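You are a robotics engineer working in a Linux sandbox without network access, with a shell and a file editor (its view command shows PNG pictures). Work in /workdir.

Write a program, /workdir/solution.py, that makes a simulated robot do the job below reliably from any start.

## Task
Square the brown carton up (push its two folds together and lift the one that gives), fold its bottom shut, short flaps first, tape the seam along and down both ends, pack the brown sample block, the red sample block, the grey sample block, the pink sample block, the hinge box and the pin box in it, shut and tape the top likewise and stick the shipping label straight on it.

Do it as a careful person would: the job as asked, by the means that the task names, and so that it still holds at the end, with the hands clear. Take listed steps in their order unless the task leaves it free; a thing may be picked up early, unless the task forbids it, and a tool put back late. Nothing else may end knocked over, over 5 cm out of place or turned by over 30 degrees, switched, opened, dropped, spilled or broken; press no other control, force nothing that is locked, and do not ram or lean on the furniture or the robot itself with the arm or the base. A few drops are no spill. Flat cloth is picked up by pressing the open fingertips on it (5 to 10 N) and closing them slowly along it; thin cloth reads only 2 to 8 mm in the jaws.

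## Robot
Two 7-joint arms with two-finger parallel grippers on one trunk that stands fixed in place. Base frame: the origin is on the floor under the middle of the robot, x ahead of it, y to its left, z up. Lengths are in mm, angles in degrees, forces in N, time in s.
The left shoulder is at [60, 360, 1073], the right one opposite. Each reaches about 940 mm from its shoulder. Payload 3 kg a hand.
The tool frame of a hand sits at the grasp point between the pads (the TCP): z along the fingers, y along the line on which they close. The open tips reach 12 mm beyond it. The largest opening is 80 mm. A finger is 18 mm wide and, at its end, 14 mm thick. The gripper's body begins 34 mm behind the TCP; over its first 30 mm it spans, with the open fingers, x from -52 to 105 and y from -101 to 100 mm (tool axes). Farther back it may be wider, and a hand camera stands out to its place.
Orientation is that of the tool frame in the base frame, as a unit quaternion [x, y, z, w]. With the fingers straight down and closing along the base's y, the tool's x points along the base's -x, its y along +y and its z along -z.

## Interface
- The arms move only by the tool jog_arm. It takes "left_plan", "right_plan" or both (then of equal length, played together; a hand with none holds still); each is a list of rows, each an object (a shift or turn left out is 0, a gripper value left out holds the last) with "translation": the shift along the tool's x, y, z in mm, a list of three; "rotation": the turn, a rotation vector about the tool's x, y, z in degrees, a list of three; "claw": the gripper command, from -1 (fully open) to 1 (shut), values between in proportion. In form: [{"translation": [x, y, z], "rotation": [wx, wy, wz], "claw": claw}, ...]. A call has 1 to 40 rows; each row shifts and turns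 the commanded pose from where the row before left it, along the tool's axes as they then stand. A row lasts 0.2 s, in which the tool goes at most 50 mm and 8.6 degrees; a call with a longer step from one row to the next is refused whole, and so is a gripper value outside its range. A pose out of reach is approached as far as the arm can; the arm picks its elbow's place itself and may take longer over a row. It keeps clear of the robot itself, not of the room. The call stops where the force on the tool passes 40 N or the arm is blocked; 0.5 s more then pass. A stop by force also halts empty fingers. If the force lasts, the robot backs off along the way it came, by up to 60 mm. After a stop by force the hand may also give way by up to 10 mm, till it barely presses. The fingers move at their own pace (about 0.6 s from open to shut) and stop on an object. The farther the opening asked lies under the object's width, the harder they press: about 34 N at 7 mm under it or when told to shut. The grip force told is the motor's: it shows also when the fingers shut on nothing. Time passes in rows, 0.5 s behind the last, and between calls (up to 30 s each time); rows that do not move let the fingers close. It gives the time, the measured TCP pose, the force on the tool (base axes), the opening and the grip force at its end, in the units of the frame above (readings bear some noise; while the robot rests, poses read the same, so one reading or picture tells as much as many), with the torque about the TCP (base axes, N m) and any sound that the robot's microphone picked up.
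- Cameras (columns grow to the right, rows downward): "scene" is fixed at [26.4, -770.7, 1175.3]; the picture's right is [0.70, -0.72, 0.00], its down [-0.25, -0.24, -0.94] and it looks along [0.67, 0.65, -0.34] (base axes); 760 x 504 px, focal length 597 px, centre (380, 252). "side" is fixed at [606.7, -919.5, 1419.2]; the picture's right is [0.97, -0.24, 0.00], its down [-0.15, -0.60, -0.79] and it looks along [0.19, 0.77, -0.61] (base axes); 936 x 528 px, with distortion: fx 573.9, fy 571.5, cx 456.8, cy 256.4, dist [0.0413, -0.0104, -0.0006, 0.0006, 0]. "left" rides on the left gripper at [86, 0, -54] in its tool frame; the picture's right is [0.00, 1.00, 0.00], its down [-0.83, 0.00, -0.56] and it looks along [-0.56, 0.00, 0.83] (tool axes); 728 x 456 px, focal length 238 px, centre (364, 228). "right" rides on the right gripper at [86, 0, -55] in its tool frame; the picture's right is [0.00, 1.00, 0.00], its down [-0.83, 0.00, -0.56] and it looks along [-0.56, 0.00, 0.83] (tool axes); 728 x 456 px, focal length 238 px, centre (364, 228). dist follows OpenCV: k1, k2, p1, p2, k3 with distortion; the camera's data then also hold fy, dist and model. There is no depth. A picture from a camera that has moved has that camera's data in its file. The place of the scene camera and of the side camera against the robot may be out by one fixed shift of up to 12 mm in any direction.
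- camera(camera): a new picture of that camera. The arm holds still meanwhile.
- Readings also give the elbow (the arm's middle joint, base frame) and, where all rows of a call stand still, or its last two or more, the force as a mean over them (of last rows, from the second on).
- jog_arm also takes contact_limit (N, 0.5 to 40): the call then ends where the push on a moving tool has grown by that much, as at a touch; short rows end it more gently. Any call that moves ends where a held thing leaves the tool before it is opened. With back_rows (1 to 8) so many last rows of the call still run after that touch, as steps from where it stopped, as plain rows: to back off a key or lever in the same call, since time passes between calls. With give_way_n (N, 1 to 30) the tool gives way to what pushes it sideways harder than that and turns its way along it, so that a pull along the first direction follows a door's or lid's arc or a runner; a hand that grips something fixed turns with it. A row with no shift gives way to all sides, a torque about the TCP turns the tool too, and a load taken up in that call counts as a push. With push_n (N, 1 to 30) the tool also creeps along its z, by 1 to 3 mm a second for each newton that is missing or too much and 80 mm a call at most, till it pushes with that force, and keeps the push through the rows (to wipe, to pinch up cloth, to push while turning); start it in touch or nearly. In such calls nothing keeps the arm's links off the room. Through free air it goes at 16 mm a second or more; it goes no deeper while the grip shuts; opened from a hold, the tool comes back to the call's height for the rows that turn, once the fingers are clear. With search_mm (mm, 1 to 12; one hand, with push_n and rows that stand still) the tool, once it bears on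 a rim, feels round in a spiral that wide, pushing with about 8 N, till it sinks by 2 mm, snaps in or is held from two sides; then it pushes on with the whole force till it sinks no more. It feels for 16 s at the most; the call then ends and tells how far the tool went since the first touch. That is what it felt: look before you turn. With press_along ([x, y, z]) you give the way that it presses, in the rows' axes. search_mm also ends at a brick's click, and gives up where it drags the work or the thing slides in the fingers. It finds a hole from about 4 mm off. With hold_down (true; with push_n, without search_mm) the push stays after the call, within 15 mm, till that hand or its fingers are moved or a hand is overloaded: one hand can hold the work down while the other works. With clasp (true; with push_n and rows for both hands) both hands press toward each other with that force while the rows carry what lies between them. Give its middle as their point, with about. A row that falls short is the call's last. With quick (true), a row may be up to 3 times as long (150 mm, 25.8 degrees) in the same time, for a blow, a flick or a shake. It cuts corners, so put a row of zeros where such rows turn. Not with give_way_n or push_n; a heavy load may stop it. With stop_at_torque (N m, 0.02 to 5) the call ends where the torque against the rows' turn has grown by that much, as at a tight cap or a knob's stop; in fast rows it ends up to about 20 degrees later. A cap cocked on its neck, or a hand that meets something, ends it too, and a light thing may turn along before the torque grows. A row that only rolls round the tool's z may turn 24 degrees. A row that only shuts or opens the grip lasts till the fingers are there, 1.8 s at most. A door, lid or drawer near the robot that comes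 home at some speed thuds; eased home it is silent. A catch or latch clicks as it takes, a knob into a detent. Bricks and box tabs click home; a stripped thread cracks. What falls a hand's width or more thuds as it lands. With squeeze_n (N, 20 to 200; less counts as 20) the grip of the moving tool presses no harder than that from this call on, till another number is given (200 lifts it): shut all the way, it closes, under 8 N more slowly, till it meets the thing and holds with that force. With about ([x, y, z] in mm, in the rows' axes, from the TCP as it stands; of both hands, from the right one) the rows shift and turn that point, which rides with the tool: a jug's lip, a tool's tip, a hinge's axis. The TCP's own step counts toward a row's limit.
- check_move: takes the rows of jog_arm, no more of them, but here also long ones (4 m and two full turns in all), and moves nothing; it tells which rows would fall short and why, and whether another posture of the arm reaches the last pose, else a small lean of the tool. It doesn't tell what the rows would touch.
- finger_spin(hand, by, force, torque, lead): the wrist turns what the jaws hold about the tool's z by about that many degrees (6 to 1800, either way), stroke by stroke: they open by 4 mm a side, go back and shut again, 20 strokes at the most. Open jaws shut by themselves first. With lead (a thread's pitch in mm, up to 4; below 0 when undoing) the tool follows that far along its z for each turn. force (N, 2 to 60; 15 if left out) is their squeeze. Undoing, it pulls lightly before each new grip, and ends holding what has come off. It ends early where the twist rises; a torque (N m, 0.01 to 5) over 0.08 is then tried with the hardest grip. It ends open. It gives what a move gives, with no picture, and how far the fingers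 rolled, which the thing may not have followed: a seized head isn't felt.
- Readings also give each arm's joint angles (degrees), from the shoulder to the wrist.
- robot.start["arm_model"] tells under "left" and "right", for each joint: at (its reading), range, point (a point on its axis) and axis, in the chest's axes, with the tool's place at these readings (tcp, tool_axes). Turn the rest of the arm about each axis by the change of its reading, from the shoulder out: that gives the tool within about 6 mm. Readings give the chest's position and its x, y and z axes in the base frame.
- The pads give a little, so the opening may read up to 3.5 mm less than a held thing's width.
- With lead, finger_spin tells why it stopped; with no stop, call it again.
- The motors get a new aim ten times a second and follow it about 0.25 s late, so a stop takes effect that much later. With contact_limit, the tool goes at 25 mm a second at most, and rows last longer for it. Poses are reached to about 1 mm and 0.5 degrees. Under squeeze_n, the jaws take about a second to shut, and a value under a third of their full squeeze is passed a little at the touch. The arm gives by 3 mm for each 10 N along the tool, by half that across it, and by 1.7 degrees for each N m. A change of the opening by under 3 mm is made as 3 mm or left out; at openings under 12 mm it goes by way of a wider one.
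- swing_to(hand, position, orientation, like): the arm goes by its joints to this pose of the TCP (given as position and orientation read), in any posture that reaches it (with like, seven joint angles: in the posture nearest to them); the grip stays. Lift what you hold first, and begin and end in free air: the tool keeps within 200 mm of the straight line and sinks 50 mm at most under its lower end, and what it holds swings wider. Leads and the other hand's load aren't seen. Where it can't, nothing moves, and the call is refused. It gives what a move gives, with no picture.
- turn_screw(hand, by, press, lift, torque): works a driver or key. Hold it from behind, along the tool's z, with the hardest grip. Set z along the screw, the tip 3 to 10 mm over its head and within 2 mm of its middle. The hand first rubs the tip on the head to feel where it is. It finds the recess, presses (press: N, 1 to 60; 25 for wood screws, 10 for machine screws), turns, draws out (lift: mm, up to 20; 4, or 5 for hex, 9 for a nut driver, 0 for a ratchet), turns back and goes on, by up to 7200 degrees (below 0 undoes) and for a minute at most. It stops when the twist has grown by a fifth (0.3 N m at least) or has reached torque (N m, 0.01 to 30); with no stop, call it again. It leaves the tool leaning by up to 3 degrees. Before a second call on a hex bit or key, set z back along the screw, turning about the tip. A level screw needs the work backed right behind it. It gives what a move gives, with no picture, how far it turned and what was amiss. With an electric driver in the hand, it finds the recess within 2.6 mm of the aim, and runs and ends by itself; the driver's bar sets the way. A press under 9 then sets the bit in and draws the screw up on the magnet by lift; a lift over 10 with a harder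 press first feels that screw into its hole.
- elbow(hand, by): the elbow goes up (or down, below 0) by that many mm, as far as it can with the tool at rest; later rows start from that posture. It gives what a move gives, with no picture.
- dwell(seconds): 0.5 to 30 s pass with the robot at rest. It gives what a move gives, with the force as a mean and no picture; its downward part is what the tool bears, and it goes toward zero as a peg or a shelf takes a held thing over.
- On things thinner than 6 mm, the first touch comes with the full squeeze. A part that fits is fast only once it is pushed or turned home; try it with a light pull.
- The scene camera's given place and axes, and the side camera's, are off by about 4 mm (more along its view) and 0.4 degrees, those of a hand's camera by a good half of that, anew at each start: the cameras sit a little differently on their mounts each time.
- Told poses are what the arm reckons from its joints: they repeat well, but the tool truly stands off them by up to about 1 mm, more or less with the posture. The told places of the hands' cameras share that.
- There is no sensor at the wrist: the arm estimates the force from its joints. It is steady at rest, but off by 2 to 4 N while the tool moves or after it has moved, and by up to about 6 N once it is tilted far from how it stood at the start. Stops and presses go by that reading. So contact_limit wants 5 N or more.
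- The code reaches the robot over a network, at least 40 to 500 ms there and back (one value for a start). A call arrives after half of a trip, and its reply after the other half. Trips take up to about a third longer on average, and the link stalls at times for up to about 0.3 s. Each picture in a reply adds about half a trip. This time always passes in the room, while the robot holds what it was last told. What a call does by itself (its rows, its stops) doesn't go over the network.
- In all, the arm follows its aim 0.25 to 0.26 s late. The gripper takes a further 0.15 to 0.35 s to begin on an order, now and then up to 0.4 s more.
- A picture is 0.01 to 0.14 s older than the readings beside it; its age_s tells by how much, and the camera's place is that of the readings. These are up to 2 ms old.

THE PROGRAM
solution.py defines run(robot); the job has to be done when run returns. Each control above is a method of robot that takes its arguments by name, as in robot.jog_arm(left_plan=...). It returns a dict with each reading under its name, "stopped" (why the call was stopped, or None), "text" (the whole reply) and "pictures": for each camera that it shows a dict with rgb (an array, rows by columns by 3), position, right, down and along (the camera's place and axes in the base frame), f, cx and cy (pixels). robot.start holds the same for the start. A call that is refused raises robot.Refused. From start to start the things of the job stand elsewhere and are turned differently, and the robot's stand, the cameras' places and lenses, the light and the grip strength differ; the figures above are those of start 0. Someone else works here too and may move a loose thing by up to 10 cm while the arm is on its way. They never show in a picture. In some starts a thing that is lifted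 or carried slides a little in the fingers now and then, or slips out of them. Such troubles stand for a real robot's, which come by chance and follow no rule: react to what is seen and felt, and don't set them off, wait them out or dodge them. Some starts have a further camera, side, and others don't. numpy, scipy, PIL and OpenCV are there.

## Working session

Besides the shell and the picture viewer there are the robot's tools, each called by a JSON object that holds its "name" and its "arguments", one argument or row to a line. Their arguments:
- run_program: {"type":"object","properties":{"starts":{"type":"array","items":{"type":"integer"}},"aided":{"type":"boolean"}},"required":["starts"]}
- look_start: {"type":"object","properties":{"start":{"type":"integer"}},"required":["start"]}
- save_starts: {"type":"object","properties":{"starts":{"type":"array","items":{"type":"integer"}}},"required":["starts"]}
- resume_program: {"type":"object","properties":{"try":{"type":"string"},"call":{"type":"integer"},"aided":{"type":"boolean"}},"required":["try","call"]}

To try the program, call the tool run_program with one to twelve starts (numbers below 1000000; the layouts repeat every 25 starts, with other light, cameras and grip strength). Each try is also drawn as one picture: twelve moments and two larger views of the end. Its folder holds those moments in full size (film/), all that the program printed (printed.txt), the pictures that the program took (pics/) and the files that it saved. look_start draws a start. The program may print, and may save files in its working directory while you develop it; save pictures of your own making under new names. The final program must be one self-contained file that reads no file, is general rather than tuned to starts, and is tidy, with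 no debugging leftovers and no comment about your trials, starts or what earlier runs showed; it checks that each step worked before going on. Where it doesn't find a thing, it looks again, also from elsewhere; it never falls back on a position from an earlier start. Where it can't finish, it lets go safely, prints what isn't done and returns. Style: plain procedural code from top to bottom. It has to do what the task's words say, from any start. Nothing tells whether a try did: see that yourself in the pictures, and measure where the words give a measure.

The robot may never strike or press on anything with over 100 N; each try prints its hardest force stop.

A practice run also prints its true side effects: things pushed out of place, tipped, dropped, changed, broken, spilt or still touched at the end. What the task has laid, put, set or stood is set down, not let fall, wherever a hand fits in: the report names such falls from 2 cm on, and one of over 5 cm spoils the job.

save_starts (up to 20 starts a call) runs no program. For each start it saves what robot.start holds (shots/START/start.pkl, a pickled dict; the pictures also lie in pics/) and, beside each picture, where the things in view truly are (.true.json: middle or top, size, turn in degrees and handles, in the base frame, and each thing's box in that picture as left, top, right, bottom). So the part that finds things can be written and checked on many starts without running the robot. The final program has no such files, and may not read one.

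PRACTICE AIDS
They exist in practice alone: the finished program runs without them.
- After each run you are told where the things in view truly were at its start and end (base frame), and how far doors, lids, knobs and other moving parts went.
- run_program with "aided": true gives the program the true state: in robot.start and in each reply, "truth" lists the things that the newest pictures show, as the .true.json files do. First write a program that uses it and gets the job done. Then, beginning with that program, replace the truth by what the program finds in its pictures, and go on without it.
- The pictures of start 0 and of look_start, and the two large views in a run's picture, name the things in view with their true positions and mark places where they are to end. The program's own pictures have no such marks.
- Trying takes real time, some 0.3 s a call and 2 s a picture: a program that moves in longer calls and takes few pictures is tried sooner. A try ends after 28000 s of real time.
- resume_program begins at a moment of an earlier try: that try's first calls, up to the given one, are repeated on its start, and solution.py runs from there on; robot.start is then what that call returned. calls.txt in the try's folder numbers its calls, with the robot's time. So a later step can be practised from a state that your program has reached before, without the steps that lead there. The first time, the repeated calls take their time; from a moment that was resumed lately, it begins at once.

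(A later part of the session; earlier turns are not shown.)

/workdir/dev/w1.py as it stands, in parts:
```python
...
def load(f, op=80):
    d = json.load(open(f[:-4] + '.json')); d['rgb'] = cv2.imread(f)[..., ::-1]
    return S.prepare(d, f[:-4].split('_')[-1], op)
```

```bash
cd /workdir && cat src/c_see.py; cat dev/dbg.py dev/r2.py dev/x1.py dev/mk.sh dev/dry.sh
```

```text
# ---------------------------------------------------------------- seeing

AXES = ("right", "down", "along")
MOUNT = {"position": vec(85.6, 0, -54), "right": Y, "down": vec(-0.827, 0, -0.562), "along": vec(-0.562, 0, 0.827)}


def project(pic, points):
    rays = np.asarray(points, float) - pic["position"]
    depth = np.maximum(rays @ pic["along"], 5.0)
    column = pic["cx"] + pic["f"] * (rays @ pic["right"]) / depth
    row = pic["cy"] + pic["f"] * (rays @ pic["down"]) / depth
    return np.stack([column, row], -1) - 0.5


def silhouette(pic, parts, window=None, zoom=1.0):
    """The picture of some convex parts, as a mask over a window (left, top, width, height)."""
    left, top, width, height = window or (0, 0) + pic["rgb"].shape[1::-1]
    mask = np.zeros((round(height * zoom), round(width * zoom)), np.uint8)
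    for part in parts:
        corners = (np.clip(project(pic, part), -2000, 3000) - (left, top) + 0.5) * zoom - 0.5
        cv2.fillConvexPoly(mask, cv2.convexHull(np.round(corners * 16).astype(np.int32)), 255, cv2.LINE_8, 4)
    return mask


def from_above(pic, image, z, area, step):
    """The image laid onto the level plane z; rows run along x and columns along y."""
    xs, ys = np.meshgrid(np.arange(area[0], area[1], step), np.arange(area[2], area[3], step), indexing="ij")
    pixels = project(pic, np.stack([xs, ys, np.full(xs.shape, z)], -1)).astype(np.float32)
    return cv2.remap(image, pixels[..., 0], pixels[..., 1], cv2.INTER_LINEAR)


def prepare(pic, hand, opening):
    """Adds to a hand's picture which pixels are free of the hand, and its colours against the table's."""
    pic = dict(pic, **{key: np.array(pic[key], float) for key in MOUNT})
    turn = np.column_stack([pic[key] for key in AXES]) @ np.array([MOUNT[key] for key in AXES])
    pic["position"] += turn @ state.get((hand, "mount error"), np.zeros(3))
    parts = [cuboid((-32, -101, -45), (32, 101, -32))]
    for s in (1, -1):
        parts.append(cuboid((-11, s * (opening / 2 - 3), -14), (11, s * (opening / 2 + 17), 14)))
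        parts.append(cuboid((-12, s * (opening / 2 - 3), -36), (12, s * (opening / 2 + 30), -10)))
    pic["free"] = (silhouette(dict(pic, **MOUNT), parts) == 0).astype(np.float32)
    logs = np.log(cv2.GaussianBlur(pic["rgb"].astype(np.float32), (0, 0), 0.6) + 4)
    if (hand, "grey") not in state:
        area = (TABLE_FRONT + 10, 880, -800, 300)
        samples = from_above(pic, logs, TABLE, area, 4)[from_above(pic, pic["free"], TABLE, area, 4) > 0.99]
        state[hand, "grey"] = np.median(samples[np.ptp(samples, axis=1) < 0.35], axis=0)
    logs = logs - state[hand, "grey"]
    pic["red"], pic["blue"], pic["light"] = logs[..., 0] - logs[..., 1], logs[..., 2] - logs[..., 1], logs.mean(-1)
    return pic


def mount_error(pics):
    """How far a camera sits off its mount, from where the black pads of the open fingers show in its pictures."""
    def pads(shift):
        return [cuboid((-8.2, s * 39.9, -3.7), (8.2, s * 49.0, 11.1)) - shift for s in (1, -1)]

    light = np.max([pic["light"] for pic in pics], axis=0)
    pic = dict(pics[0], free=np.ones_like(light), **MOUNT)
    black = np.percentile(light[silhouette(pic, pads(0)) > 0], 40)
    shift, quality = fit(pads, (0, 0, 0), (5, 5, 5), [(pic, ramp(light, black + 0.5, black + 0.2))], (8, 4, 2))
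    return shift if quality > 0.6 else np.zeros(3)


def ramp(values, zero, one):
    return np.clip((values - zero) / (one - zero), 0, 1).astype(np.float32)


def colour_mask(pic, colour):
    """How much each pixel looks like that colour, from 0 to 1."""
    red, blue, light = pic["red"], pic["blue"], pic["light"]
    if colour == "brown":
        return ramp(red - blue, 0.2, 0.42) * ramp(blue, -0.08, -0.18) * ramp(red, -0.05, 0.05) * ramp(red + blue, 0.45, 0.25)
    if colour == "red":
        return ramp(red, 0.25, 0.5) * ramp(red + blue, 0.2, 0.4)
    if colour == "pink":
        return ramp(red + blue, 0.03, 0.12) * ramp(red, 0.55, 0.4) * ramp(red, 0.03, 0.1) * ramp(blue, -0.25, -0.15)
    if colour == "blue":
        return ramp(blue - red, 0.25, 0.5) * ramp(blue, 0.0, 0.15)
    if colour == "green":
        return ramp(-red - blue, 0.2, 0.45)
    small = cv2.resize(light, None, fx=0.25, fy=0.25, interpolation=cv2.INTER_AREA)
    around = cv2.medianBlur(np.uint8(np.clip(128 + 50 * small, 0, 255)), 55)
    lighter = light - cv2.resize((around.astype(np.float32) - 128) / 50, light.shape[::-1])
    neutral = ramp(np.hypot(red, blue), 0.2, 0.1)
    return neutral * (ramp(lighter, 0.08, 0.3) if colour == "grey" else ramp(lighter, 0.5, 0.8))


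def fit(shape, guess, spread, views, blurs=(8, 4, 2, 1)):
    """Bends the parameters of shape till its silhouette covers the masks of views, [(picture, mask), ...].

    Gives the parameters, and the share of the outline that the masks bear out.
    """
    guess, spread = np.array(guess, float), np.array(spread, float)
    values = guess.copy()
    for blur in blurs:
        zoom, frames = min(1.0, 2.0 / blur), []
        for pic, mask in views:
            corners = project(pic, np.vstack(shape(values)))
            low = np.clip(corners.min(0) - 5 * blur - 10, 0, np.subtract(mask.shape[::-1], 32)).astype(int)
            size = (np.clip(corners.max(0) + 5 * blur + 10, low + 32, mask.shape[::-1]).astype(int) - low) // 16 * 16
            crop = np.s_[low[1]:low[1] + size[1], low[0]:low[0] + size[0]]
            seen, free = (cv2.resize(image[crop], None, fx=zoom, fy=zoom, interpolation=cv2.INTER_AREA)
                          for image in (mask, pic["free"]))
            frames.append((pic, (*low, *size), seen, free))

        def misses(trial):
            parts, out = shape(trial), []
            for pic, window, seen, free in frames:
                drawn = cv2.resize(silhouette(pic, parts, window, 3 * zoom), seen.shape[::-1], interpolation=cv2.INTER_AREA)
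                out.append(cv2.GaussianBlur((drawn / np.float32(255) - seen) * free, (0, 0), blur * zoom).ravel())
            return np.concatenate(out)

        size = 0.05 * blur
        for _ in range(8):
            slopes = np.array([misses(values + d) - misses(values - d) for d in np.diag(spread * size)]) / (2 * size)
            weight = 0.5 * np.eye(len(values))
            change = np.linalg.solve(slopes @ slopes.T + weight, weight @ ((guess - values) / spread) - slopes @ misses(values))
            values += change * spread
            if np.abs(change).max() < 0.01 * blur:
                break
    good = total = 0
    for pic, mask in views:
        drawn = cv2.blur(silhouette(pic, shape(values)), (7, 7))
        for band, wanted in (((drawn > 190) & (drawn < 255), mask > 0.5), ((drawn > 0) & (drawn < 65), mask < 0.5)):
            good += (band * wanted * pic["free"]).sum()
            total += (band * pic["free"]).sum()
    return values, 2 * good / max(total, 60) - 1


def search(layers, area, step, yaws):
    """Where a pattern of rectangles fits best: (score, x, y, yaw).

    layers pairs each picture from above with its rectangles (weight, x0, x1, y0, y1).
    """
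    reach = max(np.hypot(np.abs(box[1:3]).max(), np.abs(box[3:]).max()) for _, boxes in layers for box in boxes)
    half = int(reach / step) + 1
    xs, ys = np.mgrid[-half:half + 1, -half:half + 1] * step
    best = (-9.0, 0, 0, 0)
    for yaw in yaws:
        u, v = xs * cos(yaw) + ys * sin(yaw), ys * cos(yaw) - xs * sin(yaw)
        score = 0
        for image, boxes in layers:
            kernel = np.zeros(u.shape, np.float32)
            for weight, x0, x1, y0, y1 in boxes:
                inside = ramp(np.minimum(u - x0, x1 - u), -step / 2, step / 2) * ramp(np.minimum(v - y0, y1 - v), -step / 2, step / 2)
                kernel += weight * inside / inside.sum()
            score = score + cv2.filter2D(image, -1, kernel, borderType=cv2.BORDER_CONSTANT)
        i, j = np.unravel_index(score.argmax(), score.shape)
        best = max(best, (float(score[i, j]), area[0] + i * step, area[2] + j * step, yaw))
    return best


# ---------------------------------------------------------------- the things of the job

BLOCK, SMALL_BOX = (70, 48, 22), (72, 45, 32)
ITEMS = {"brown sample block": ("brown", BLOCK), "red sample block": ("red", BLOCK),
         "grey sample block": ("grey", BLOCK), "pink sample block": ("pink", BLOCK),
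         "hinge box": ("blue", SMALL_BOX), "pin box": ("green", SMALL_BOX)}
ITEM_AREA = (510, 980, -260, 500)


def flat_shape(values):
    """The flat carton by the middle of its outline; its folds run along its x."""
    return placed([cuboid((-50.5, -204.5, 9), (50.5, 204.5, 11)), cuboid((-135.5, -201, 9), (135.5, 201, 11))], *values)


def see_flat_carton(pic):
    mask = colour_mask(pic, "brown")
    area = (470, 1000, -800, 150)
    top = from_above(pic, (2 * mask - 1) * pic["free"], TABLE + 12, area, 6)
    _, *guess = search([(top, [(2, -136, 136, -205, 205), (-1, -156, 156, -225, 225)])], area, 6, range(-45, 46, 5))
    return fit(flat_shape, guess, (10, 10, 3), [(pic, mask)], (4, 2, 1))


def item_bounds(name):
    length, width, height = ITEMS[name][1]
    return (-length / 2, -width / 2, 0), (length / 2, width / 2, height)


def outline(x0, x1, y0, y1):
    """Rectangles for search that tell how much lighter it is just inside this outline than just outside."""
    bands = ((2, x0, x1, y0, y1), (-1, x0 + 2, x1 - 2, y0 + 2, y1 - 2), (-1, x0 - 2, x1 + 2, y0 - 2, y1 + 2))
    band = 4 * (x1 - x0 + y1 - y0)
    return [(weight * (u1 - u0) * (v1 - v0) / band, u0, u1, v0, v1) for weight, u0, u1, v0, v1 in bands]


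def see_item(pic, name, area):
    """Finds an item by its colour and its white sticker; the grey one hardly differs from the table but at its edges."""
    colour, (length, width, height) = ITEMS[name]
    a, b = length / 2, width / 2
    pic = dict(pic, free=pic["free"] * (silhouette(pic, feeder_shape(state["label"])) == 0))
    mask = colour_mask(pic, colour)
    body, bright = (from_above(pic, image * pic["free"], TABLE + height, area, 3) for image in (mask, ramp(pic["light"], 0, 2)))
    around = (-3, -a - 16, a + 16, -b - 16, b + 16)
    if height == BLOCK[2]:
        layers = [(body, [(1, -a, a, -4, b), (1, -a, -9, -b, b), (1, -a, a, -b, b), around]),
                  (bright, [(1, -8, 30, -18, -5), (-0.5, -a, a, 0, b), (-0.5, -a, -12, -b, b)])]
    else:
        layers = [(body, [(1.5, -a, a, 6, b), (1.5, -a, a, -b, -14), around]),
                  (bright, [(1, -a, a, -12, 4), (-0.5, -a, a, 6, b), (-0.5, -a, a, -b, -14)])]
    score, x, y, yaw = search(layers, area, 3, range(0, 360, 15))
    if colour == "grey":
        near = (x - 60, x + 60, y - 60, y + 60)
        layers = [(from_above(pic, pic["light"], TABLE + height, near, 1), outline(-34, 34, -23, 23) + outline(-11, 29, -19.5, -3.5))]
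        contrast, *values = search(layers, near, 1, yaw + np.add.outer((0, 180), np.arange(-15, 16, 1.5)).ravel())
        return vec(*values), 1.6 * contrast if score > 0.8 else 0
    top = silhouette(pic, placed([cuboid((-a - 3, -b + 1, height), (a + 3, b - 3, height))], x, y, yaw)) / np.float32(255)
    sticker = top * ramp(np.hypot(pic["red"], pic["blue"]), 0.3, 0.2) * ramp(pic["light"], 0.1, 0.4)
    values, quality = fit(lambda values: placed([cuboid(*item_bounds(name))], *values), (x, y, yaw), (8, 8, 12),
                          [(pic, np.maximum(mask, sticker))], (2, 1))
    return values, quality if score > 1.0 else 0


def gun_shape(values):
    """The red parts of the tape gun, by the middle of its handle; x runs toward the roller."""
    return placed([cuboid((-59, -10, 15), (71, 12, 43)), disc((130, 27, 53), 36)], *values)


def see_gun(pic):
    mask = colour_mask(pic, "red")
    area = (500, 1000, -900, -380)
    top = from_above(pic, (2 * mask - 1) * pic["free"], TABLE + 45, area, 4)
    _, *guess = search([(top, [(1, -62, 62, -11, 11), (1, 100, 157, -2, 54), (-1, -80, 62, -35, 35)])], area, 4, range(-90, 91, 6))
    return fit(gun_shape, guess, (8, 8, 4), [(pic, mask)], (4, 2, 1))


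def label_shape(values):
    return placed([cuboid((-57, -38, 75), (57, 38, 75))], *values)


def feeder_shape(values):
    """The feeder under the label at values, and the label's free end."""
    return placed([cuboid((-35, -62, 0), (87, 62, 77)), cuboid((-60, -41, 70), (0, 41, 77))], *values)


def see_label(pic):
    mask = cv2.morphologyEx(colour_mask(pic, "white"), cv2.MORPH_CLOSE, np.ones((5, 5)))
    area = (700, 1050, -300, 300)
    top = from_above(pic, (2 * mask - 1) * pic["free"], TABLE + 75, area, 4)
    _, *guess = search([(top, [(2, -57, 57, -38, 38), (-2, -72, 72, -53, 53)])], area, 4, range(-60, 61, 6))
    inside = silhouette(pic, placed([cuboid((-50, -32, 75), (50, 32, 75))], *guess)) / np.float32(255)
    return fit(label_shape, guess, (8, 8, 6), [(pic, np.maximum(mask, inside))], (2, 1))


def see_table_end(pic):
    """The y at which the table ends on the left."""
    area = (TABLE_FRONT + 10, 900, 270, 560)
    top = from_above(pic, np.dstack([pic["light"], 3 * pic["blue"]]), TABLE, area, 2)
    edges = np.median(np.abs(top[:, 2:] - top[:, :-2]).sum(-1), axis=0)
    return area[2] + 2 * int(np.argmax(edges > 0.5 * edges.max()))


def carton_parts(shear, upper, lower):
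    """The panels of the carton, stood on end about the middle of its walls, with its length along y.

    upper and lower are the angles of the near, far, left and right flaps: 0 in line with the wall, 90 shut.
    """
    side, normal = vec(sin(shear), -cos(shear), 0), vec(cos(shear), sin(shear), 0)
    walls = ((-85 * side, Y, -X), (85 * side, Y, X), (120 * Y, side, normal), (-120 * Y, side, -normal))
    parts = []
    for i, (middle, along, out) in enumerate(walls):
        wall, flap, hinge = (121, 119, 51) if i < 2 else (86, 80, 47)
        parts.append(middle + cuboid((-wall, 0, -hinge), (wall, 3.5, hinge)) @ [along, out, Z])
        for end, angle in ((Z, upper[i]), (-Z, lower[i])):
            axes = [along, out * cos(angle) + end * sin(angle), end * cos(angle) - out * sin(angle)]
            parts.append(middle + hinge * end + cuboid((-flap, 0, 0), (flap, 3.5, 85)) @ axes)
    return parts


OPEN, SHUT = (0, 0, 0, 0), (90, 90, 90, 90)


def carton_pose(values, lying, lower):
    """The middle of the carton's walls, and its axes; a lying carton has its upper end toward the robot."""
    x, y, yaw, shear = values[:4]
    if lying:
        return vec(x, y, TABLE + 3.5 + 85 * sin(shear)), rot(Z, yaw) @ rot(Y, -90)
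    return vec(x, y, TABLE + (52.5 if lower == SHUT else 137)), rot(Z, yaw)


def carton_shape(values, lower, lying=False):
    middle, turn = carton_pose(values, lying, lower)
    return [part @ turn.T + middle for part in carton_parts(values[3], values[4:], lower)]


def see_carton(pics, guess, upper, lower, lying=False):
    """Fits the opened carton: x, y, yaw, shear and the angles of its upper flaps."""
    def refine(values, blurs):
        return fit(lambda values: carton_shape(values, lower, lying), values, (10, 10, 4, 6, 6, 6, 6, 6), views, blurs)

    views = [(pic, colour_mask(pic, "brown")) for pic in pics]
    rough, _ = fit(lambda place: carton_shape([*place, guess[3], *upper], lower, lying), guess[:3], (20, 20, 8), views, (32, 16, 8))
    values, quality = refine([*rough, guess[3], *upper], (8, 4, 2, 1))
    if upper[2] > upper[0]:
        for short_flaps in ((0, 90), (90, 0), (0, 0), (45, 90), (90, 45), (45, 45)):
            other, other_quality = refine([*values[:6], *short_flaps], (2,))
            if other_quality > quality + 0.02:
                values, quality = other, other_quality
    return values, quality

# ======== debug layer
import pickle, time, traceback
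np.set_printoptions(precision=1, suppress=True, linewidth=200)
D = {'calls': 0, 'truth': {}, 'fit': 0}
class Proxy:
    def __init__(s, r): s.r = r; s.start = r.start; s.Refused = r.Refused
    def __getattr__(s, n):
        def f(**kw):
            r = getattr(s.r, n)(**kw); D['calls'] += 1
            if r.get('truth'):
                for t in r['truth']: D['truth'][t['name']] = dict(t, at=r.get('clock', state['now']['clock']))
            if 'left_position' in r:
                ex = [l for l in r['text'].split('\n') if l.strip() and not l.startswith(('clock', 'left_', 'right_', 'chest', 'stopped', 'truth', 'taken', 'left joints', 'right joints', 'stops so far'))]
                who = [fr.name for fr in traceback.extract_stack() if fr.name not in ('move', 'move_both', 'f', 'travel', 'grip', 'look', 'rise', '<listcomp>', 'w')][-1]
                with open('trace.txt', 'a') as fo:
                    fo.write(f"{D['calls']} {r['clock']} {who} " + ' | '.join(f"{[round(a) for a in r[h + '_position']]} F{r[h + '_ft_force']} T{r[h + '_ft_torque']} o{r[h + '_opening']} q{[round(a) for a in r[h + '_joint angles']]}" for h in HANDS if n == 'jog_arm' and h + '_plan' in kw or n != 'jog_arm' and h in kw.values()) + f" {(r.get('stopped') or '')[:90]} {' / '.join(ex)[:150] if n != 'camera' else 'CAM'}\n")
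                if any('leant' in l for l in ex): print('  !', who, [l for l in ex if 'leant' in l])
            return r
        return f
def tr(name): return D['truth'].get(name, {})
def flaps():
    return ' '.join(f"{''.join(w[0] for w in n.split()[2:])}{t['now']:.0f}" for n, t in sorted(D['truth'].items()) if 'now' in t and t['at'] > state['now']['clock'] - 4)
def say(*a): print(f"[{D['calls']} {state['now']['clock']:.0f}s]", *a)
def dump(name, obj):
    D['fit'] += 1; pickle.dump(obj, open(f"{name}{D['calls']:03d}.pkl", 'wb'))
def slim(p): return {k: v for k, v in p.items() if k not in ('red', 'blue', 'light')}
def keep(): return {k: v for k, v in state.items() if k not in ('robot', 'now')}
_see_carton = see_carton
def see_carton(pics, guess, upper, lower, lying=False):
    v, q = _see_carton(pics, guess, upper, lower, lying)
    dump('carton', dict(pics=[slim(p) for p in pics], guess=guess, upper=upper, lower=lower, lying=lying, v=v, q=q, truth=dict(D['truth']), state=keep()))
    c = tr('brown carton'); e = ''
    if c and c['at'] > state['now']['clock'] - 4:
        m, R = carton_pose(v, lying, lower); sd = R @ vec(85 * sin(v[3]) + 1.75, -85 * cos(v[3]), 0)
        e = f"err{min((m + k * sd - c['centre'] for k in (1, -1)), key=np.linalg.norm)} yaw{c['yaw']}"
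    if not D.get('quiet'): say('carton', v, f'q{q:.2f}', e, flaps())
    return v, q
def checkpoint(name):
    say('==', name); pickle.dump(keep(), open(f'state_{name}.pkl', 'wb'))
def begin(robot, saved=None):
    state.clear(); state.update(pickle.load(open(saved, 'rb')) if saved else {})
    state.update(robot=Proxy(robot), now=dict(robot.start), heard='')
    if not saved: state.update({(h, 'aim'): measured(h) for h in HANDS})
def probe(tag):
    pic = look('right'); dump('gun_' + tag, dict(pic=slim(pic), pose=measured('right'), aim=aim('right'), truth=tr('red tape gun'), state=keep()))
    g = tr('red tape gun'); p, R = measured('right'); n = state['now']
    say(tag, 'gun', R.T @ (np.array(g['centre']) - p) if g and g['at'] > n['clock'] - 1 else None, 'off', p - aim('right')[0], 'F', n['right_ft_force'], n['left_ft_force'], 'o', n['right_opening'], 'heard', state['heard'].split()); state['heard'] = ''
def guarded(robot, steps, saved=None):
    begin(robot, saved)
    try: steps()
    except Trouble as t: say('TROUBLE', str(t)[:150], [(f.name, f.lineno) for f in traceback.extract_tb(t.__traceback__)][2:-1])
def peek(tag, cam='scene'):
    state['robot'].camera(camera=cam); n = state['now']; c = tr('brown carton'); g = tr('red tape gun'); p, R = measured('right')
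    say(tag, 'box', box_in_rim(), flaps(), 'gun', R.T @ (np.array(g['centre']) - p) if g and g['at'] > n['clock'] - 1 else None, 'offR', p - aim('right')[0], 'FR', n['right_ft_force'], 'FL', n['left_ft_force'], 'o', n['right_opening'], state['heard'].split()); state['heard'] = ''
def resumed(robot, steps, path):
    d = pickle.load(open('/workdir/runs/' + path, 'rb')); d = d.get('state', d)
    state.clear(); state.update(d); state.update(robot=Proxy(robot), now=dict(robot.start), heard='')
    if 'clock' not in state['now']: note(state['robot'].dwell(seconds=0.5))
    state.update({(h, 'aim'): measured(h) for h in HANDS})
    try: steps()
    except Trouble as t: say('TROUBLE', str(t)[:150], [(f.name, f.lineno) for f in traceback.extract_tb(t.__traceback__)][2:-1])
def true_box():
    c = tr('brown carton'); R = rot(Z, c['yaw'] + 90); m = np.array(c['centre'])
    return min((m + k * 86.75 * R[:, 0] for k in (1, -1)), key=lambda q: np.linalg.norm((q - state['rim'][0])[:2])), wrap(c['yaw'] + 90, 180)
def box_in_rim():
    m, yaw = true_box(); o, R = state['rim']
    return vec(*(R.T @ (m - o))[:2], wrap(yaw - np.degrees(np.arctan2(R[1, 0], R[0, 0])), 180))

_run, _persist, _handle, _press_on, _gaps = run, persist, handle_in_hand, press_on, tape_gaps
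def persist(step, *args):
    _persist(step, *args); name = step.__name__ + ('2' if args and args[-1] == SHUT else '')
    pickle.dump(keep(), open(f'state_{name}.pkl', 'wb')); D.setdefault('done', []).append(f"{name}@{D['calls']}")
def handle_in_hand():
    v = _handle(); D.setdefault('handle', []).append(v); return v
def press_on(*a):
    d = _press_on(*a); D.setdefault('depth', []).append(d); return d
def tape_gaps():
    g = _gaps(); say('gaps', g, 'depths', D.pop('depth', ''), 'gun length', round(state['gun length'], 1), 'handle', *D.pop('handle', [])[-3:]); return g
_holds_label = holds_label
def holds_label(hand): r = _holds_label(hand); say('label in hand', r); return r
def run(robot):
    D['quiet'] = True
    try: _run(Proxy(robot))
    finally: say(' '.join(D.get('done', [])[-3:]))

def steps():
    state.update(pickle.load(open('/workdir/runs/062_start13/carton097.pkl', 'rb'))['state']); state['carton'] = pickle.load(open('/workdir/runs/062_start13/carton097.pkl', 'rb'))['v']
    state.update({(h, 'aim'): measured(h) for h in HANDS}); set_rim(state['carton'], OPEN); state['gun length'] = 172.15
    move(left=shifted(aim('left'), (hold_pose(90, -11)[0][2] - aim('left')[0][2]) * Z), speed=30)
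    roll((-150, 35, -25), (-155, 0, -38), (-147, -62, -38), speed=70)
    settle("right"); R = state['rim'][1]; F0 = np.array(state['now']['right_ft_force'])
    def go(*p):
        h = roll(p); f = R.T @ (state['now']['right_ft_force'] - F0)
        return f"{p[0]:.0f},{p[1]:.0f}:{f[1]:.0f},{f[2]:.0f}{'*' * h.count('rip')}{'SNAP' * h.count('snap')}"
    print([go(-END + 5, z, -38) for z in range(-62, 0, 4)])
    roll((-END, 8, -36), (-131, 18, -22), (-118, 20, -2)); settle("right")
    print([go(y, TOP - 1.5, -2) for y in range(-118, -14, 7)])
    move(left=[hold_pose(90, 30), shifted(hold_pose(90, 50), state["rim"][1] @ (90 * X), 0), steady_pose(30, 30), steady_pose(8)], speed=80)
    settle("left"); move(left=steady_pose(-10), speed=30)
    print([go(y, TOP - 1.5, -2) for y in (20, 60, 80, 87, 94, 101, 108, 115, 121)])
    roll((125, TOP + 3, 5), (135, TOP + 3, 35), (END + 7, 6, 56), (END + 7, -12, 56)); settle("right")
    o = []
    for wall in END + np.arange(1, -12, -1.5):
        o.append(go(wall, -12, 56))
        if '*' in o[-1]: break
    print(o, [go(wall - 1, z, 56) for z in range(-15, -58, -3)])
    print([go(wall - k, -57, 56) for k in (2, 3, 4)])
def run(robot): resumed(robot, steps, '062_start13/state_fold_long_flaps.pkl')
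#!/bin/bash
cd /workdir; cat src/[a-y]_*.py $(for f in "$@"; do echo dev/$f; done) > solution.py; python3 -m py_compile solution.py && python3 -m pyflakes solution.py 2>/dev/null | head; echo built $(wc -l < solution.py)
#!/bin/bash
cd /workdir; python3 dev/mock.py ${1:-13} 2>&1 | grep -v "open_carton\|'roll'\|'tape_seam'\|put_gun\|tumble\|find_carton\|fold_short_flaps'" | cut -c1-220 | tail -${2:-12}
```

```bash
cd /workdir; cat runs/069_start5/printed.txt; grep -n "roll\|tape_seam" runs/069_start5/trace.txt | tail -22 | cut -c1-260
```

```text
tape_seam: the right arm can't reach [ 903. -665.  921.]
tape_seam: the right arm can't reach [ 903. -665.  921.]
tape_seam: the right arm can't reach [ 903. -665.  921.]
tape_seam: stopped in row 8 (left hand): the force on the tool passed its limit at 47 N (the readings are from after the stop); the commanded pose is now the measured one
Stopped, because left hand out of reach, approached as far as the arm can: row 8 (row 8: the arm would meet the other arm; short by 13.0 mm and 0.0 degrees). Not done: tape the bottom, turn the carton over, pack it, carry it to the taping place, fold the top's short flaps, fold the top's long flaps, tape the top, stick the label on.
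[202 418s] square_carton@70 fold_short_flaps@77 fold_long_flaps@84
96:124 265.7 roll [687, -270, 1113] F[4.5, -0.6, 6.6] T[0.0, 0.2, 0.28] o22.0 q[-56, 11, 54, 126, 110, 60, 42]  heard: rip
97:125 267.4 roll [672, -258, 1112] F[6.6, -2.6, 8.8] T[0.08, 0.29, 0.52] o22.0 q[-56, 7, 54, 129, 113, 61, 41]  heard: rip
98:126 269.0 roll [656, -247, 1112] F[5.8, -2.1, 8.2] T[-0.05, 0.17, 0.54] o22.0 q[-56, 3, 55, 132, 116, 63, 41]  heard: rip
99:127 270.6 roll [640, -234, 1112] F[5.7, -2.7, 9.1] T[-0.16, 0.33, 0.64] o22.0 q[-56, -2, 55, 135, 119, 66, 42]  heard: rip
100:128 272.6 roll [615, -214, 1110] F[5.3, 0.4, 2.4] T[-0.16, 0.68, 0.56] o22.0 q[-54, -8, 55, 140, 123, 68, 42]  heard: rip
101:129 280.9 roll [471, -103, 1033] F[5.2, -0.9, -3.2] T[-0.03, 0.16, 0.72] o22.0 q[-41, -32, 69, 163, 155, 77, -17]  
103:131 283.2 roll [475, -108, 1034] F[4.6, 0.8, -2.0] T[-0.37, 0.28, 0.32] o22.0 q[-42, -31, 69, 163, 154, 77, -17]  
104:132 284.2 roll [476, -109, 1033] F[4.8, 0.5, -2.8] T[-0.1, 0.2, 0.67] o22.0 q[-43, -31, 69, 163, 154, 77, -17]  
105:133 285.2 roll [477, -109, 1033] F[2.3, 2.6, -2.4] T[-0.04, 0.34, 0.49] o22.0 q[-43, -31, 68, 163, 153, 77, -17]  heard: rip
106:134 287.3 roll [479, -110, 1003] F[1.7, 1.5, 0.0] T[-0.18, 0.7, 0.69] o22.0 q[-51, -22, 75, 162, 152, 79, -26]  heard: rip
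107:135 288.9 roll [479, -110, 984] F[3.3, 1.1, -1.9] T[0.13, 0.55, 0.76] o22.0 q[-60, -16, 83, 161, 151, 80, -32]  
108:136 291.1 roll [480, -111, 984] F[2.6, 3.3, -0.4] T[0.08, 0.61, 0.91] o22.1 q[-60, -15, 83, 161, 150, 80, -32]  
109:137 293.3 roll [481, -111, 984] F[1.1, 2.4, -0.8] T[0.26, 0.81, 0.86] o22.1 q[-61, -14, 83, 161, 150, 79, -32]  
110:138 295.6 roll [482, -113, 984] F[0.0, 3.4, 0.1] T[0.24, 0.67, 1.01] o22.2 q[-61, -14, 82, 160, 149, 79, -33]  
111:139 297.8 roll [484, -114, 984] F[-0.6, 2.1, -0.3] T[0.12, 0.64, 0.93] o22.4 q[-61, -13, 82, 160, 148, 78, -33]  
112:140 298.8 roll [484, -115, 991] F[3.6, 0.5, -3.6] T[-0.02, 0.78, 0.64] o22.4 q[-57, -16, 78, 161, 149, 78, -31]  
113:141 302.3 roll [517, -140, 1025] F[-0.2, 2.5, 1.0] T[-0.04, 0.49, 0.55] o22.2 q[-54, -16, 69, 157, 142, 77, -8]  heard: snap
114:142 303.7 roll [496, -124, 1037] F[4.8, -0.4, -2.8] T[-0.15, 0.02, 0.34] o22.1 q[-43, -24, 63, 160, 147, 76, 4]  
115:143 307.7 tape_seam [633, 95, 1117] F[-1.0, -0.1, 0.2] T[-0.09, -0.11, -0.04] o0.0 q[-49, 41, 80, 101, 2, 63, -108]  
116:144 312.1 tape_seam [753, -322, 1191] F[4.9, -0.9, -2.3] T[-0.37, 0.25, 0.56] o22.1 q[-52, 16, 48, 109, 98, 57, 54]  
117:145 318.8 tape_seam [692, -760, 972] F[-1.4, 1.6, -0.3] T[-0.13, 0.15, 0.1] o0.0 q[-41, 43, 13, 71, -9, 67, -28] stopped in row 30 (right hand): the held thing left the tool; the commanded pose is now th heard: thud
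118:146 319.7 tape_seam [692, -760, 971] F[0.0, 1.5, 0.2] T[-0.07, 0.31, 0.21] o0.0 q[-41, 43, 13, 71, -10, 67, -28]  
```

```bash
cd /workdir && for r in 069_start1 069_start5 062_start5 062_start13 058_start5; do echo $r; grep -n "tape_seam\|put_gun" runs/$r/trace.txt | head -7 | cut -c1-250; done; ls runs/069_start5 runs/069_start5/film; cat shots/5/pics/*scene.true.json | python3 -c "
import json,sys
d=json.load(sys.stdin)
for t in (d if isinstance(d,list) else d.get('things',d)): print(t)
" | cut -c1-200
```

```text
069_start1
195:227 467.4 tape_seam [632, 95, 1116] F[-4.1, -1.5, -3.1] T[-0.26, -0.01, 0.1] o0.0 q[-45, 30, 71, 101, 15, 64, -116]  
196:228 472.6 tape_seam [756, -317, 1195] F[-1.9, 1.2, -4.7] T[0.07, -0.07, 0.21] o22.1 q[-49, 16, 46, 108, 98, 57, 55]  
197:229 477.2 tape_seam [747, -596, 1031] F[-0.7, 1.1, 0.0] T[-0.02, -0.04, 0.07] o0.0 q[-44, 35, 24, 82, 24, 63, -2] stopped in row 21 (right hand): the held thing left the tool; the commanded pose is now th 
198:230 479.6 tape_seam [692, -760, 972] F[-0.5, 0.2, -0.7] T[-0.03, 0.05, -0.03] o0.0 q[-40, 43, 11, 70, -8, 68, -28]  
199:231 481.8 put_gun [692, -760, 970] F[-0.5, -0.3, -0.7] T[0.02, 0.09, -0.07] o50.2 q[-40, 43, 11, 70, -8, 68, -28]  
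069_start5
9:18 21.7 put_gun [692, -759, 816] F[0.0, 2.0, -3.5] T[-0.31, 0.22, -0.01] o22.0 q[-28, 54, -6, 73, 5, 53, -35]  
10:19 24.7 put_gun [693, -760, 771] F[1.3, 2.2, -0.3] T[-0.38, 0.24, 0.0] o22.0 q[-29, 59, -5, 71, 6, 50, -35]  
11:20 25.9 put_gun [693, -759, 770] F[0.7, 1.7, 2.1] T[-0.33, 0.18, 0.16] o50.1 q[-29, 60, -5, 71, 6, 50, -35]  
12:21 27.2 put_gun [692, -759, 890] F[0.6, 1.0, 0.2] T[-0.2, 0.21, -0.06] o50.1 q[-28, 48, -6, 74, 5, 59, -35]  
115:143 307.7 tape_seam [633, 95, 1117] F[-1.0, -0.1, 0.2] T[-0.09, -0.11, -0.04] o0.0 q[-49, 41, 80, 101, 2, 63, -108]  
116:144 312.1 tape_seam [753, -322, 1191] F[4.9, -0.9, -2.3] T[-0.37, 0.25, 0.56] o22.1 q[-52, 16, 48, 109, 98, 57, 54]  
117:145 318.8 tape_seam [692, -760, 972] F[-1.4, 1.6, -0.3] T[-0.13, 0.15, 0.1] o0.0 q[-41, 43, 13, 71, -9, 67, -28] stopped in row 30 (right hand): the held thing left the tool; the commanded pose is now th heard: thud
062_start5
9:18 21.8 put_gun [693, -760, 816] F[-0.7, 1.8, -3.7] T[-0.27, 0.15, 0.02] o22.0 q[-28, 55, -6, 73, 5, 53, -35]  
10:19 24.9 put_gun [693, -760, 771] F[0.1, 2.1, -0.3] T[-0.35, 0.37, 0.08] o22.0 q[-29, 60, -5, 71, 6, 50, -35]  
11:20 26.1 put_gun [693, -760, 770] F[0.7, 1.9, 0.3] T[-0.4, 0.14, 0.0] o50.1 q[-29, 60, -5, 71, 6, 50, -35]  
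12:21 27.3 put_gun [693, -760, 890] F[0.3, 0.2, 0.8] T[-0.12, 0.0, -0.07] o50.1 q[-28, 48, -6, 74, 5, 59, -35]  
96:124 273.5 tape_seam [627, 94, 1117] F[-2.1, -2.0, -1.1] T[0.01, -0.05, -0.12] o0.0 q[-51, 42, 82, 103, 0, 62, -106]  
97:125 278.0 tape_seam [749, -322, 1190] F[6.0, 1.5, -2.8] T[-0.13, 0.14, 0.49] o22.0 q[-52, 16, 48, 110, 98, 57, 54]  
98:126 284.6 tape_seam [689, -760, 969] F[0.2, 0.8, -3.5] T[-0.32, 0.29, 0.03] o22.0 q[-41, 43, 12, 71, -9, 67, -28]  
062_start13
9:18 23.2 put_gun [693, -759, 816] F[1.3, -0.1, -4.5] T[-0.01, 0.45, -0.16] o22.0 q[-28, 54, -6, 73, 6, 52, -35]  
10:19 26.4 put_gun [692, -759, 772] F[-0.1, 0.1, -2.4] T[-0.16, 0.2, 0.02] o22.0 q[-28, 59, -6, 72, 7, 49, -35]  
11:20 27.7 put_gun [693, -759, 771] F[0.4, 0.1, -0.4] T[0.02, 0.03, -0.14] o50.0 q[-28, 59, -6, 71, 6, 50, -35]  
12:21 29.1 put_gun [692, -760, 890] F[-0.5, -0.2, -0.2] T[0.0, 0.05, 0.0] o50.0 q[-28, 48, -6, 74, 6, 59, -35]  
100:129 299.1 tape_seam [632, 92, 1118] F[1.3, -2.7, 1.0] T[0.18, 0.0, -0.23] o0.0 q[-50, 44, 82, 101, -3, 63, -105]  
101:130 303.7 tape_seam [753, -321, 1190] F[2.2, -1.2, -4.5] T[0.13, 0.24, 0.06] o22.0 q[-51, 16, 47, 109, 98, 57, 54]  
102:131 311.2 tape_seam [693, -759, 972] F[0.0, 0.4, -3.9] T[-0.12, 0.27, -0.05] o22.0 q[-40, 43, 11, 70, -8, 68, -29]  
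058_start5
9:16 20.5 put_gun [692, -760, 800] F[-0.1, 1.4, -2.9] T[-0.39, 0.2, -0.1] o21.6 q[-29, 56, -5, 73, 6, 51, -35]  
10:17 22.1 put_gun [695, -762, 793] F[-2.5, 1.7, 1.8] T[-0.27, -0.01, 0.27] o21.7 q[-29, 57, -5, 72, 6, 50, -35] stopped in row 4 (right hand): the force on the tool passed its limit at 40 N (the reading 
runs/069_start5:
calls.txt
carton046.pkl
carton059.pkl
carton070.pkl
carton077.pkl
carton084.pkl
carton092.pkl
carton158.pkl
carton168.pkl
carton176.pkl
carton182.pkl
carton190.pkl
carton196.pkl
film
film.png
pics
printed.txt
solution.py
state_clear_carton_area.pkl
state_fold_long_flaps.pkl
state_fold_short_flaps.pkl
state_open_carton.pkl
state_park_gun.pkl
state_square_carton.pkl
state_stand_carton.pkl
state_survey.pkl
trace.txt

runs/069_start5/film:
00_0s.png
01_17s.png
02_46s.png
03_70s.png
04_102s.png
05_126s.png
06_165s.png
07_196s.png
08_245s.png
09_298s.png
10_375s.png
11_418s.png
{'name': 'brown carton', 'centre': [737.0, -156.0, 742.0], 'size': [240.0, 101.0, 4.0], 'yaw': -99.0, 'tilt': 0, 'foot_top_z': [740.0, 743.0], 'box': [348, 288, 484, 322]}
{'name': 'sample block', 'centre': [624.0, 94.0, 751.0], 'size': [70.0, 48.0, 22.0], 'yaw': -86.0, 'tilt': 0, 'foot_top_z': [740.0, 762.0], 'box': [313, 344, 382, 395]}
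{'name': 'brown carton inside', 'top': [693.0, -149.0, 828.0], 'size': [228.0, 158.0], 'yaw': -99.0}
{'name': 'sample block', 'centre': [572.0, 218.0, 751.0], 'size': [70.0, 48.0, 22.0], 'yaw': 78.0, 'tilt': 0, 'foot_top_z': [740.0, 762.0], 'box': [245, 401, 324, 461]}
{'name': 'sample block', 'centre': [877.0, 221.0, 751.0], 'size': [70.0, 48.0, 22.0], 'yaw': -134.0, 'tilt': 0, 'foot_top_z': [740.0, 762.0], 'box': [129, 310, 192, 342]}
{'name': 'sample block', 'centre': [748.0, 270.0, 751.0], 'size': [70.0, 48.0, 22.0], 'yaw': 76.0, 'tilt': 0, 'foot_top_z': [740.0, 762.0], 'box': [133, 354, 201, 403]}
{'name': 'hinge box', 'centre': [737.0, 92.0, 756.0], 'size': [72.0, 45.0, 32.0], 'yaw': 106.0, 'tilt': 0, 'foot_top_z': [740.0, 772.0], 'box': [266, 306, 328, 357]}
{'name': 'pin box', 'centre': [665.0, 251.0, 756.0], 'size': [72.0, 45.0, 32.0], 'yaw': -68.0, 'tilt': 0, 'foot_top_z': [740.0, 772.0], 'box': [175, 367, 251, 433]}
{'name': 'shipping label', 'centre': [907.0, 81.0, 815.0], 'size': [76.0, 114.0, 0.0], 'yaw': -111.0, 'tilt': 0, 'foot_top_z': [814.0, 816.0], 'box': [207, 235, 270, 269]}
{'name': 'brown carton back bottom flap', 'centre': [618.0, -310.0, 752.0], 'handles': [[578.0, -343.0, 752.0]], 'moves': 'turns', 'axis': [-0.15, -0.99, 0.0], 'pivot': [661.0, -316.0, 752.0], 'now': 
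{'name': 'brown carton front bottom flap', 'centre': [644.0, -142.0, 742.0], 'handles': [[616.0, -98.0, 742.0]], 'moves': 'turns', 'axis': [0.15, 0.99, 0.0], 'pivot': [687.0, -148.0, 742.0], 'now': 0.
{'name': 'brown carton left bottom flap', 'centre': [653.0, -108.0, 749.0], 'handles': [[615.0, -129.0, 750.0]], 'moves': 'turns', 'axis': [-0.15, -0.99, 0.03], 'pivot': [696.0, -114.0, 749.0], 'now':
{'name': 'brown carton back wall', 'centre': [711.0, -324.0, 752.0], 'moves': 'turns', 'axis': [-0.99, 0.15, 0.0], 'pivot': [693.0, -442.0, 750.0], 'now': 178.0, 'shut_open': [90.0, 0.0], 'box': [439,
{'name': 'brown carton right bottom flap', 'centre': [617.0, -345.0, 745.0], 'handles': [[587.0, -313.0, 744.0]], 'moves': 'turns', 'axis': [0.15, 0.99, -0.03], 'pivot': [660.0, -351.0, 745.0], 'now':
{'name': 'brown carton left wall', 'centre': [742.0, -121.0, 749.0], 'moves': 'turns', 'axis': [-0.99, 0.15, 0.0], 'pivot': [729.0, -205.0, 750.0], 'now': 2.0, 'shut_open': [90.0, 0.0], 'box': [349, 2
{'name': 'brown carton right wall', 'centre': [706.0, -359.0, 745.0], 'moves': 'turns', 'axis': [-0.99, 0.15, 0.0], 'pivot': [719.0, -274.0, 743.0], 'now': 2.0, 'shut_open': [90.0, 0.0]}
```

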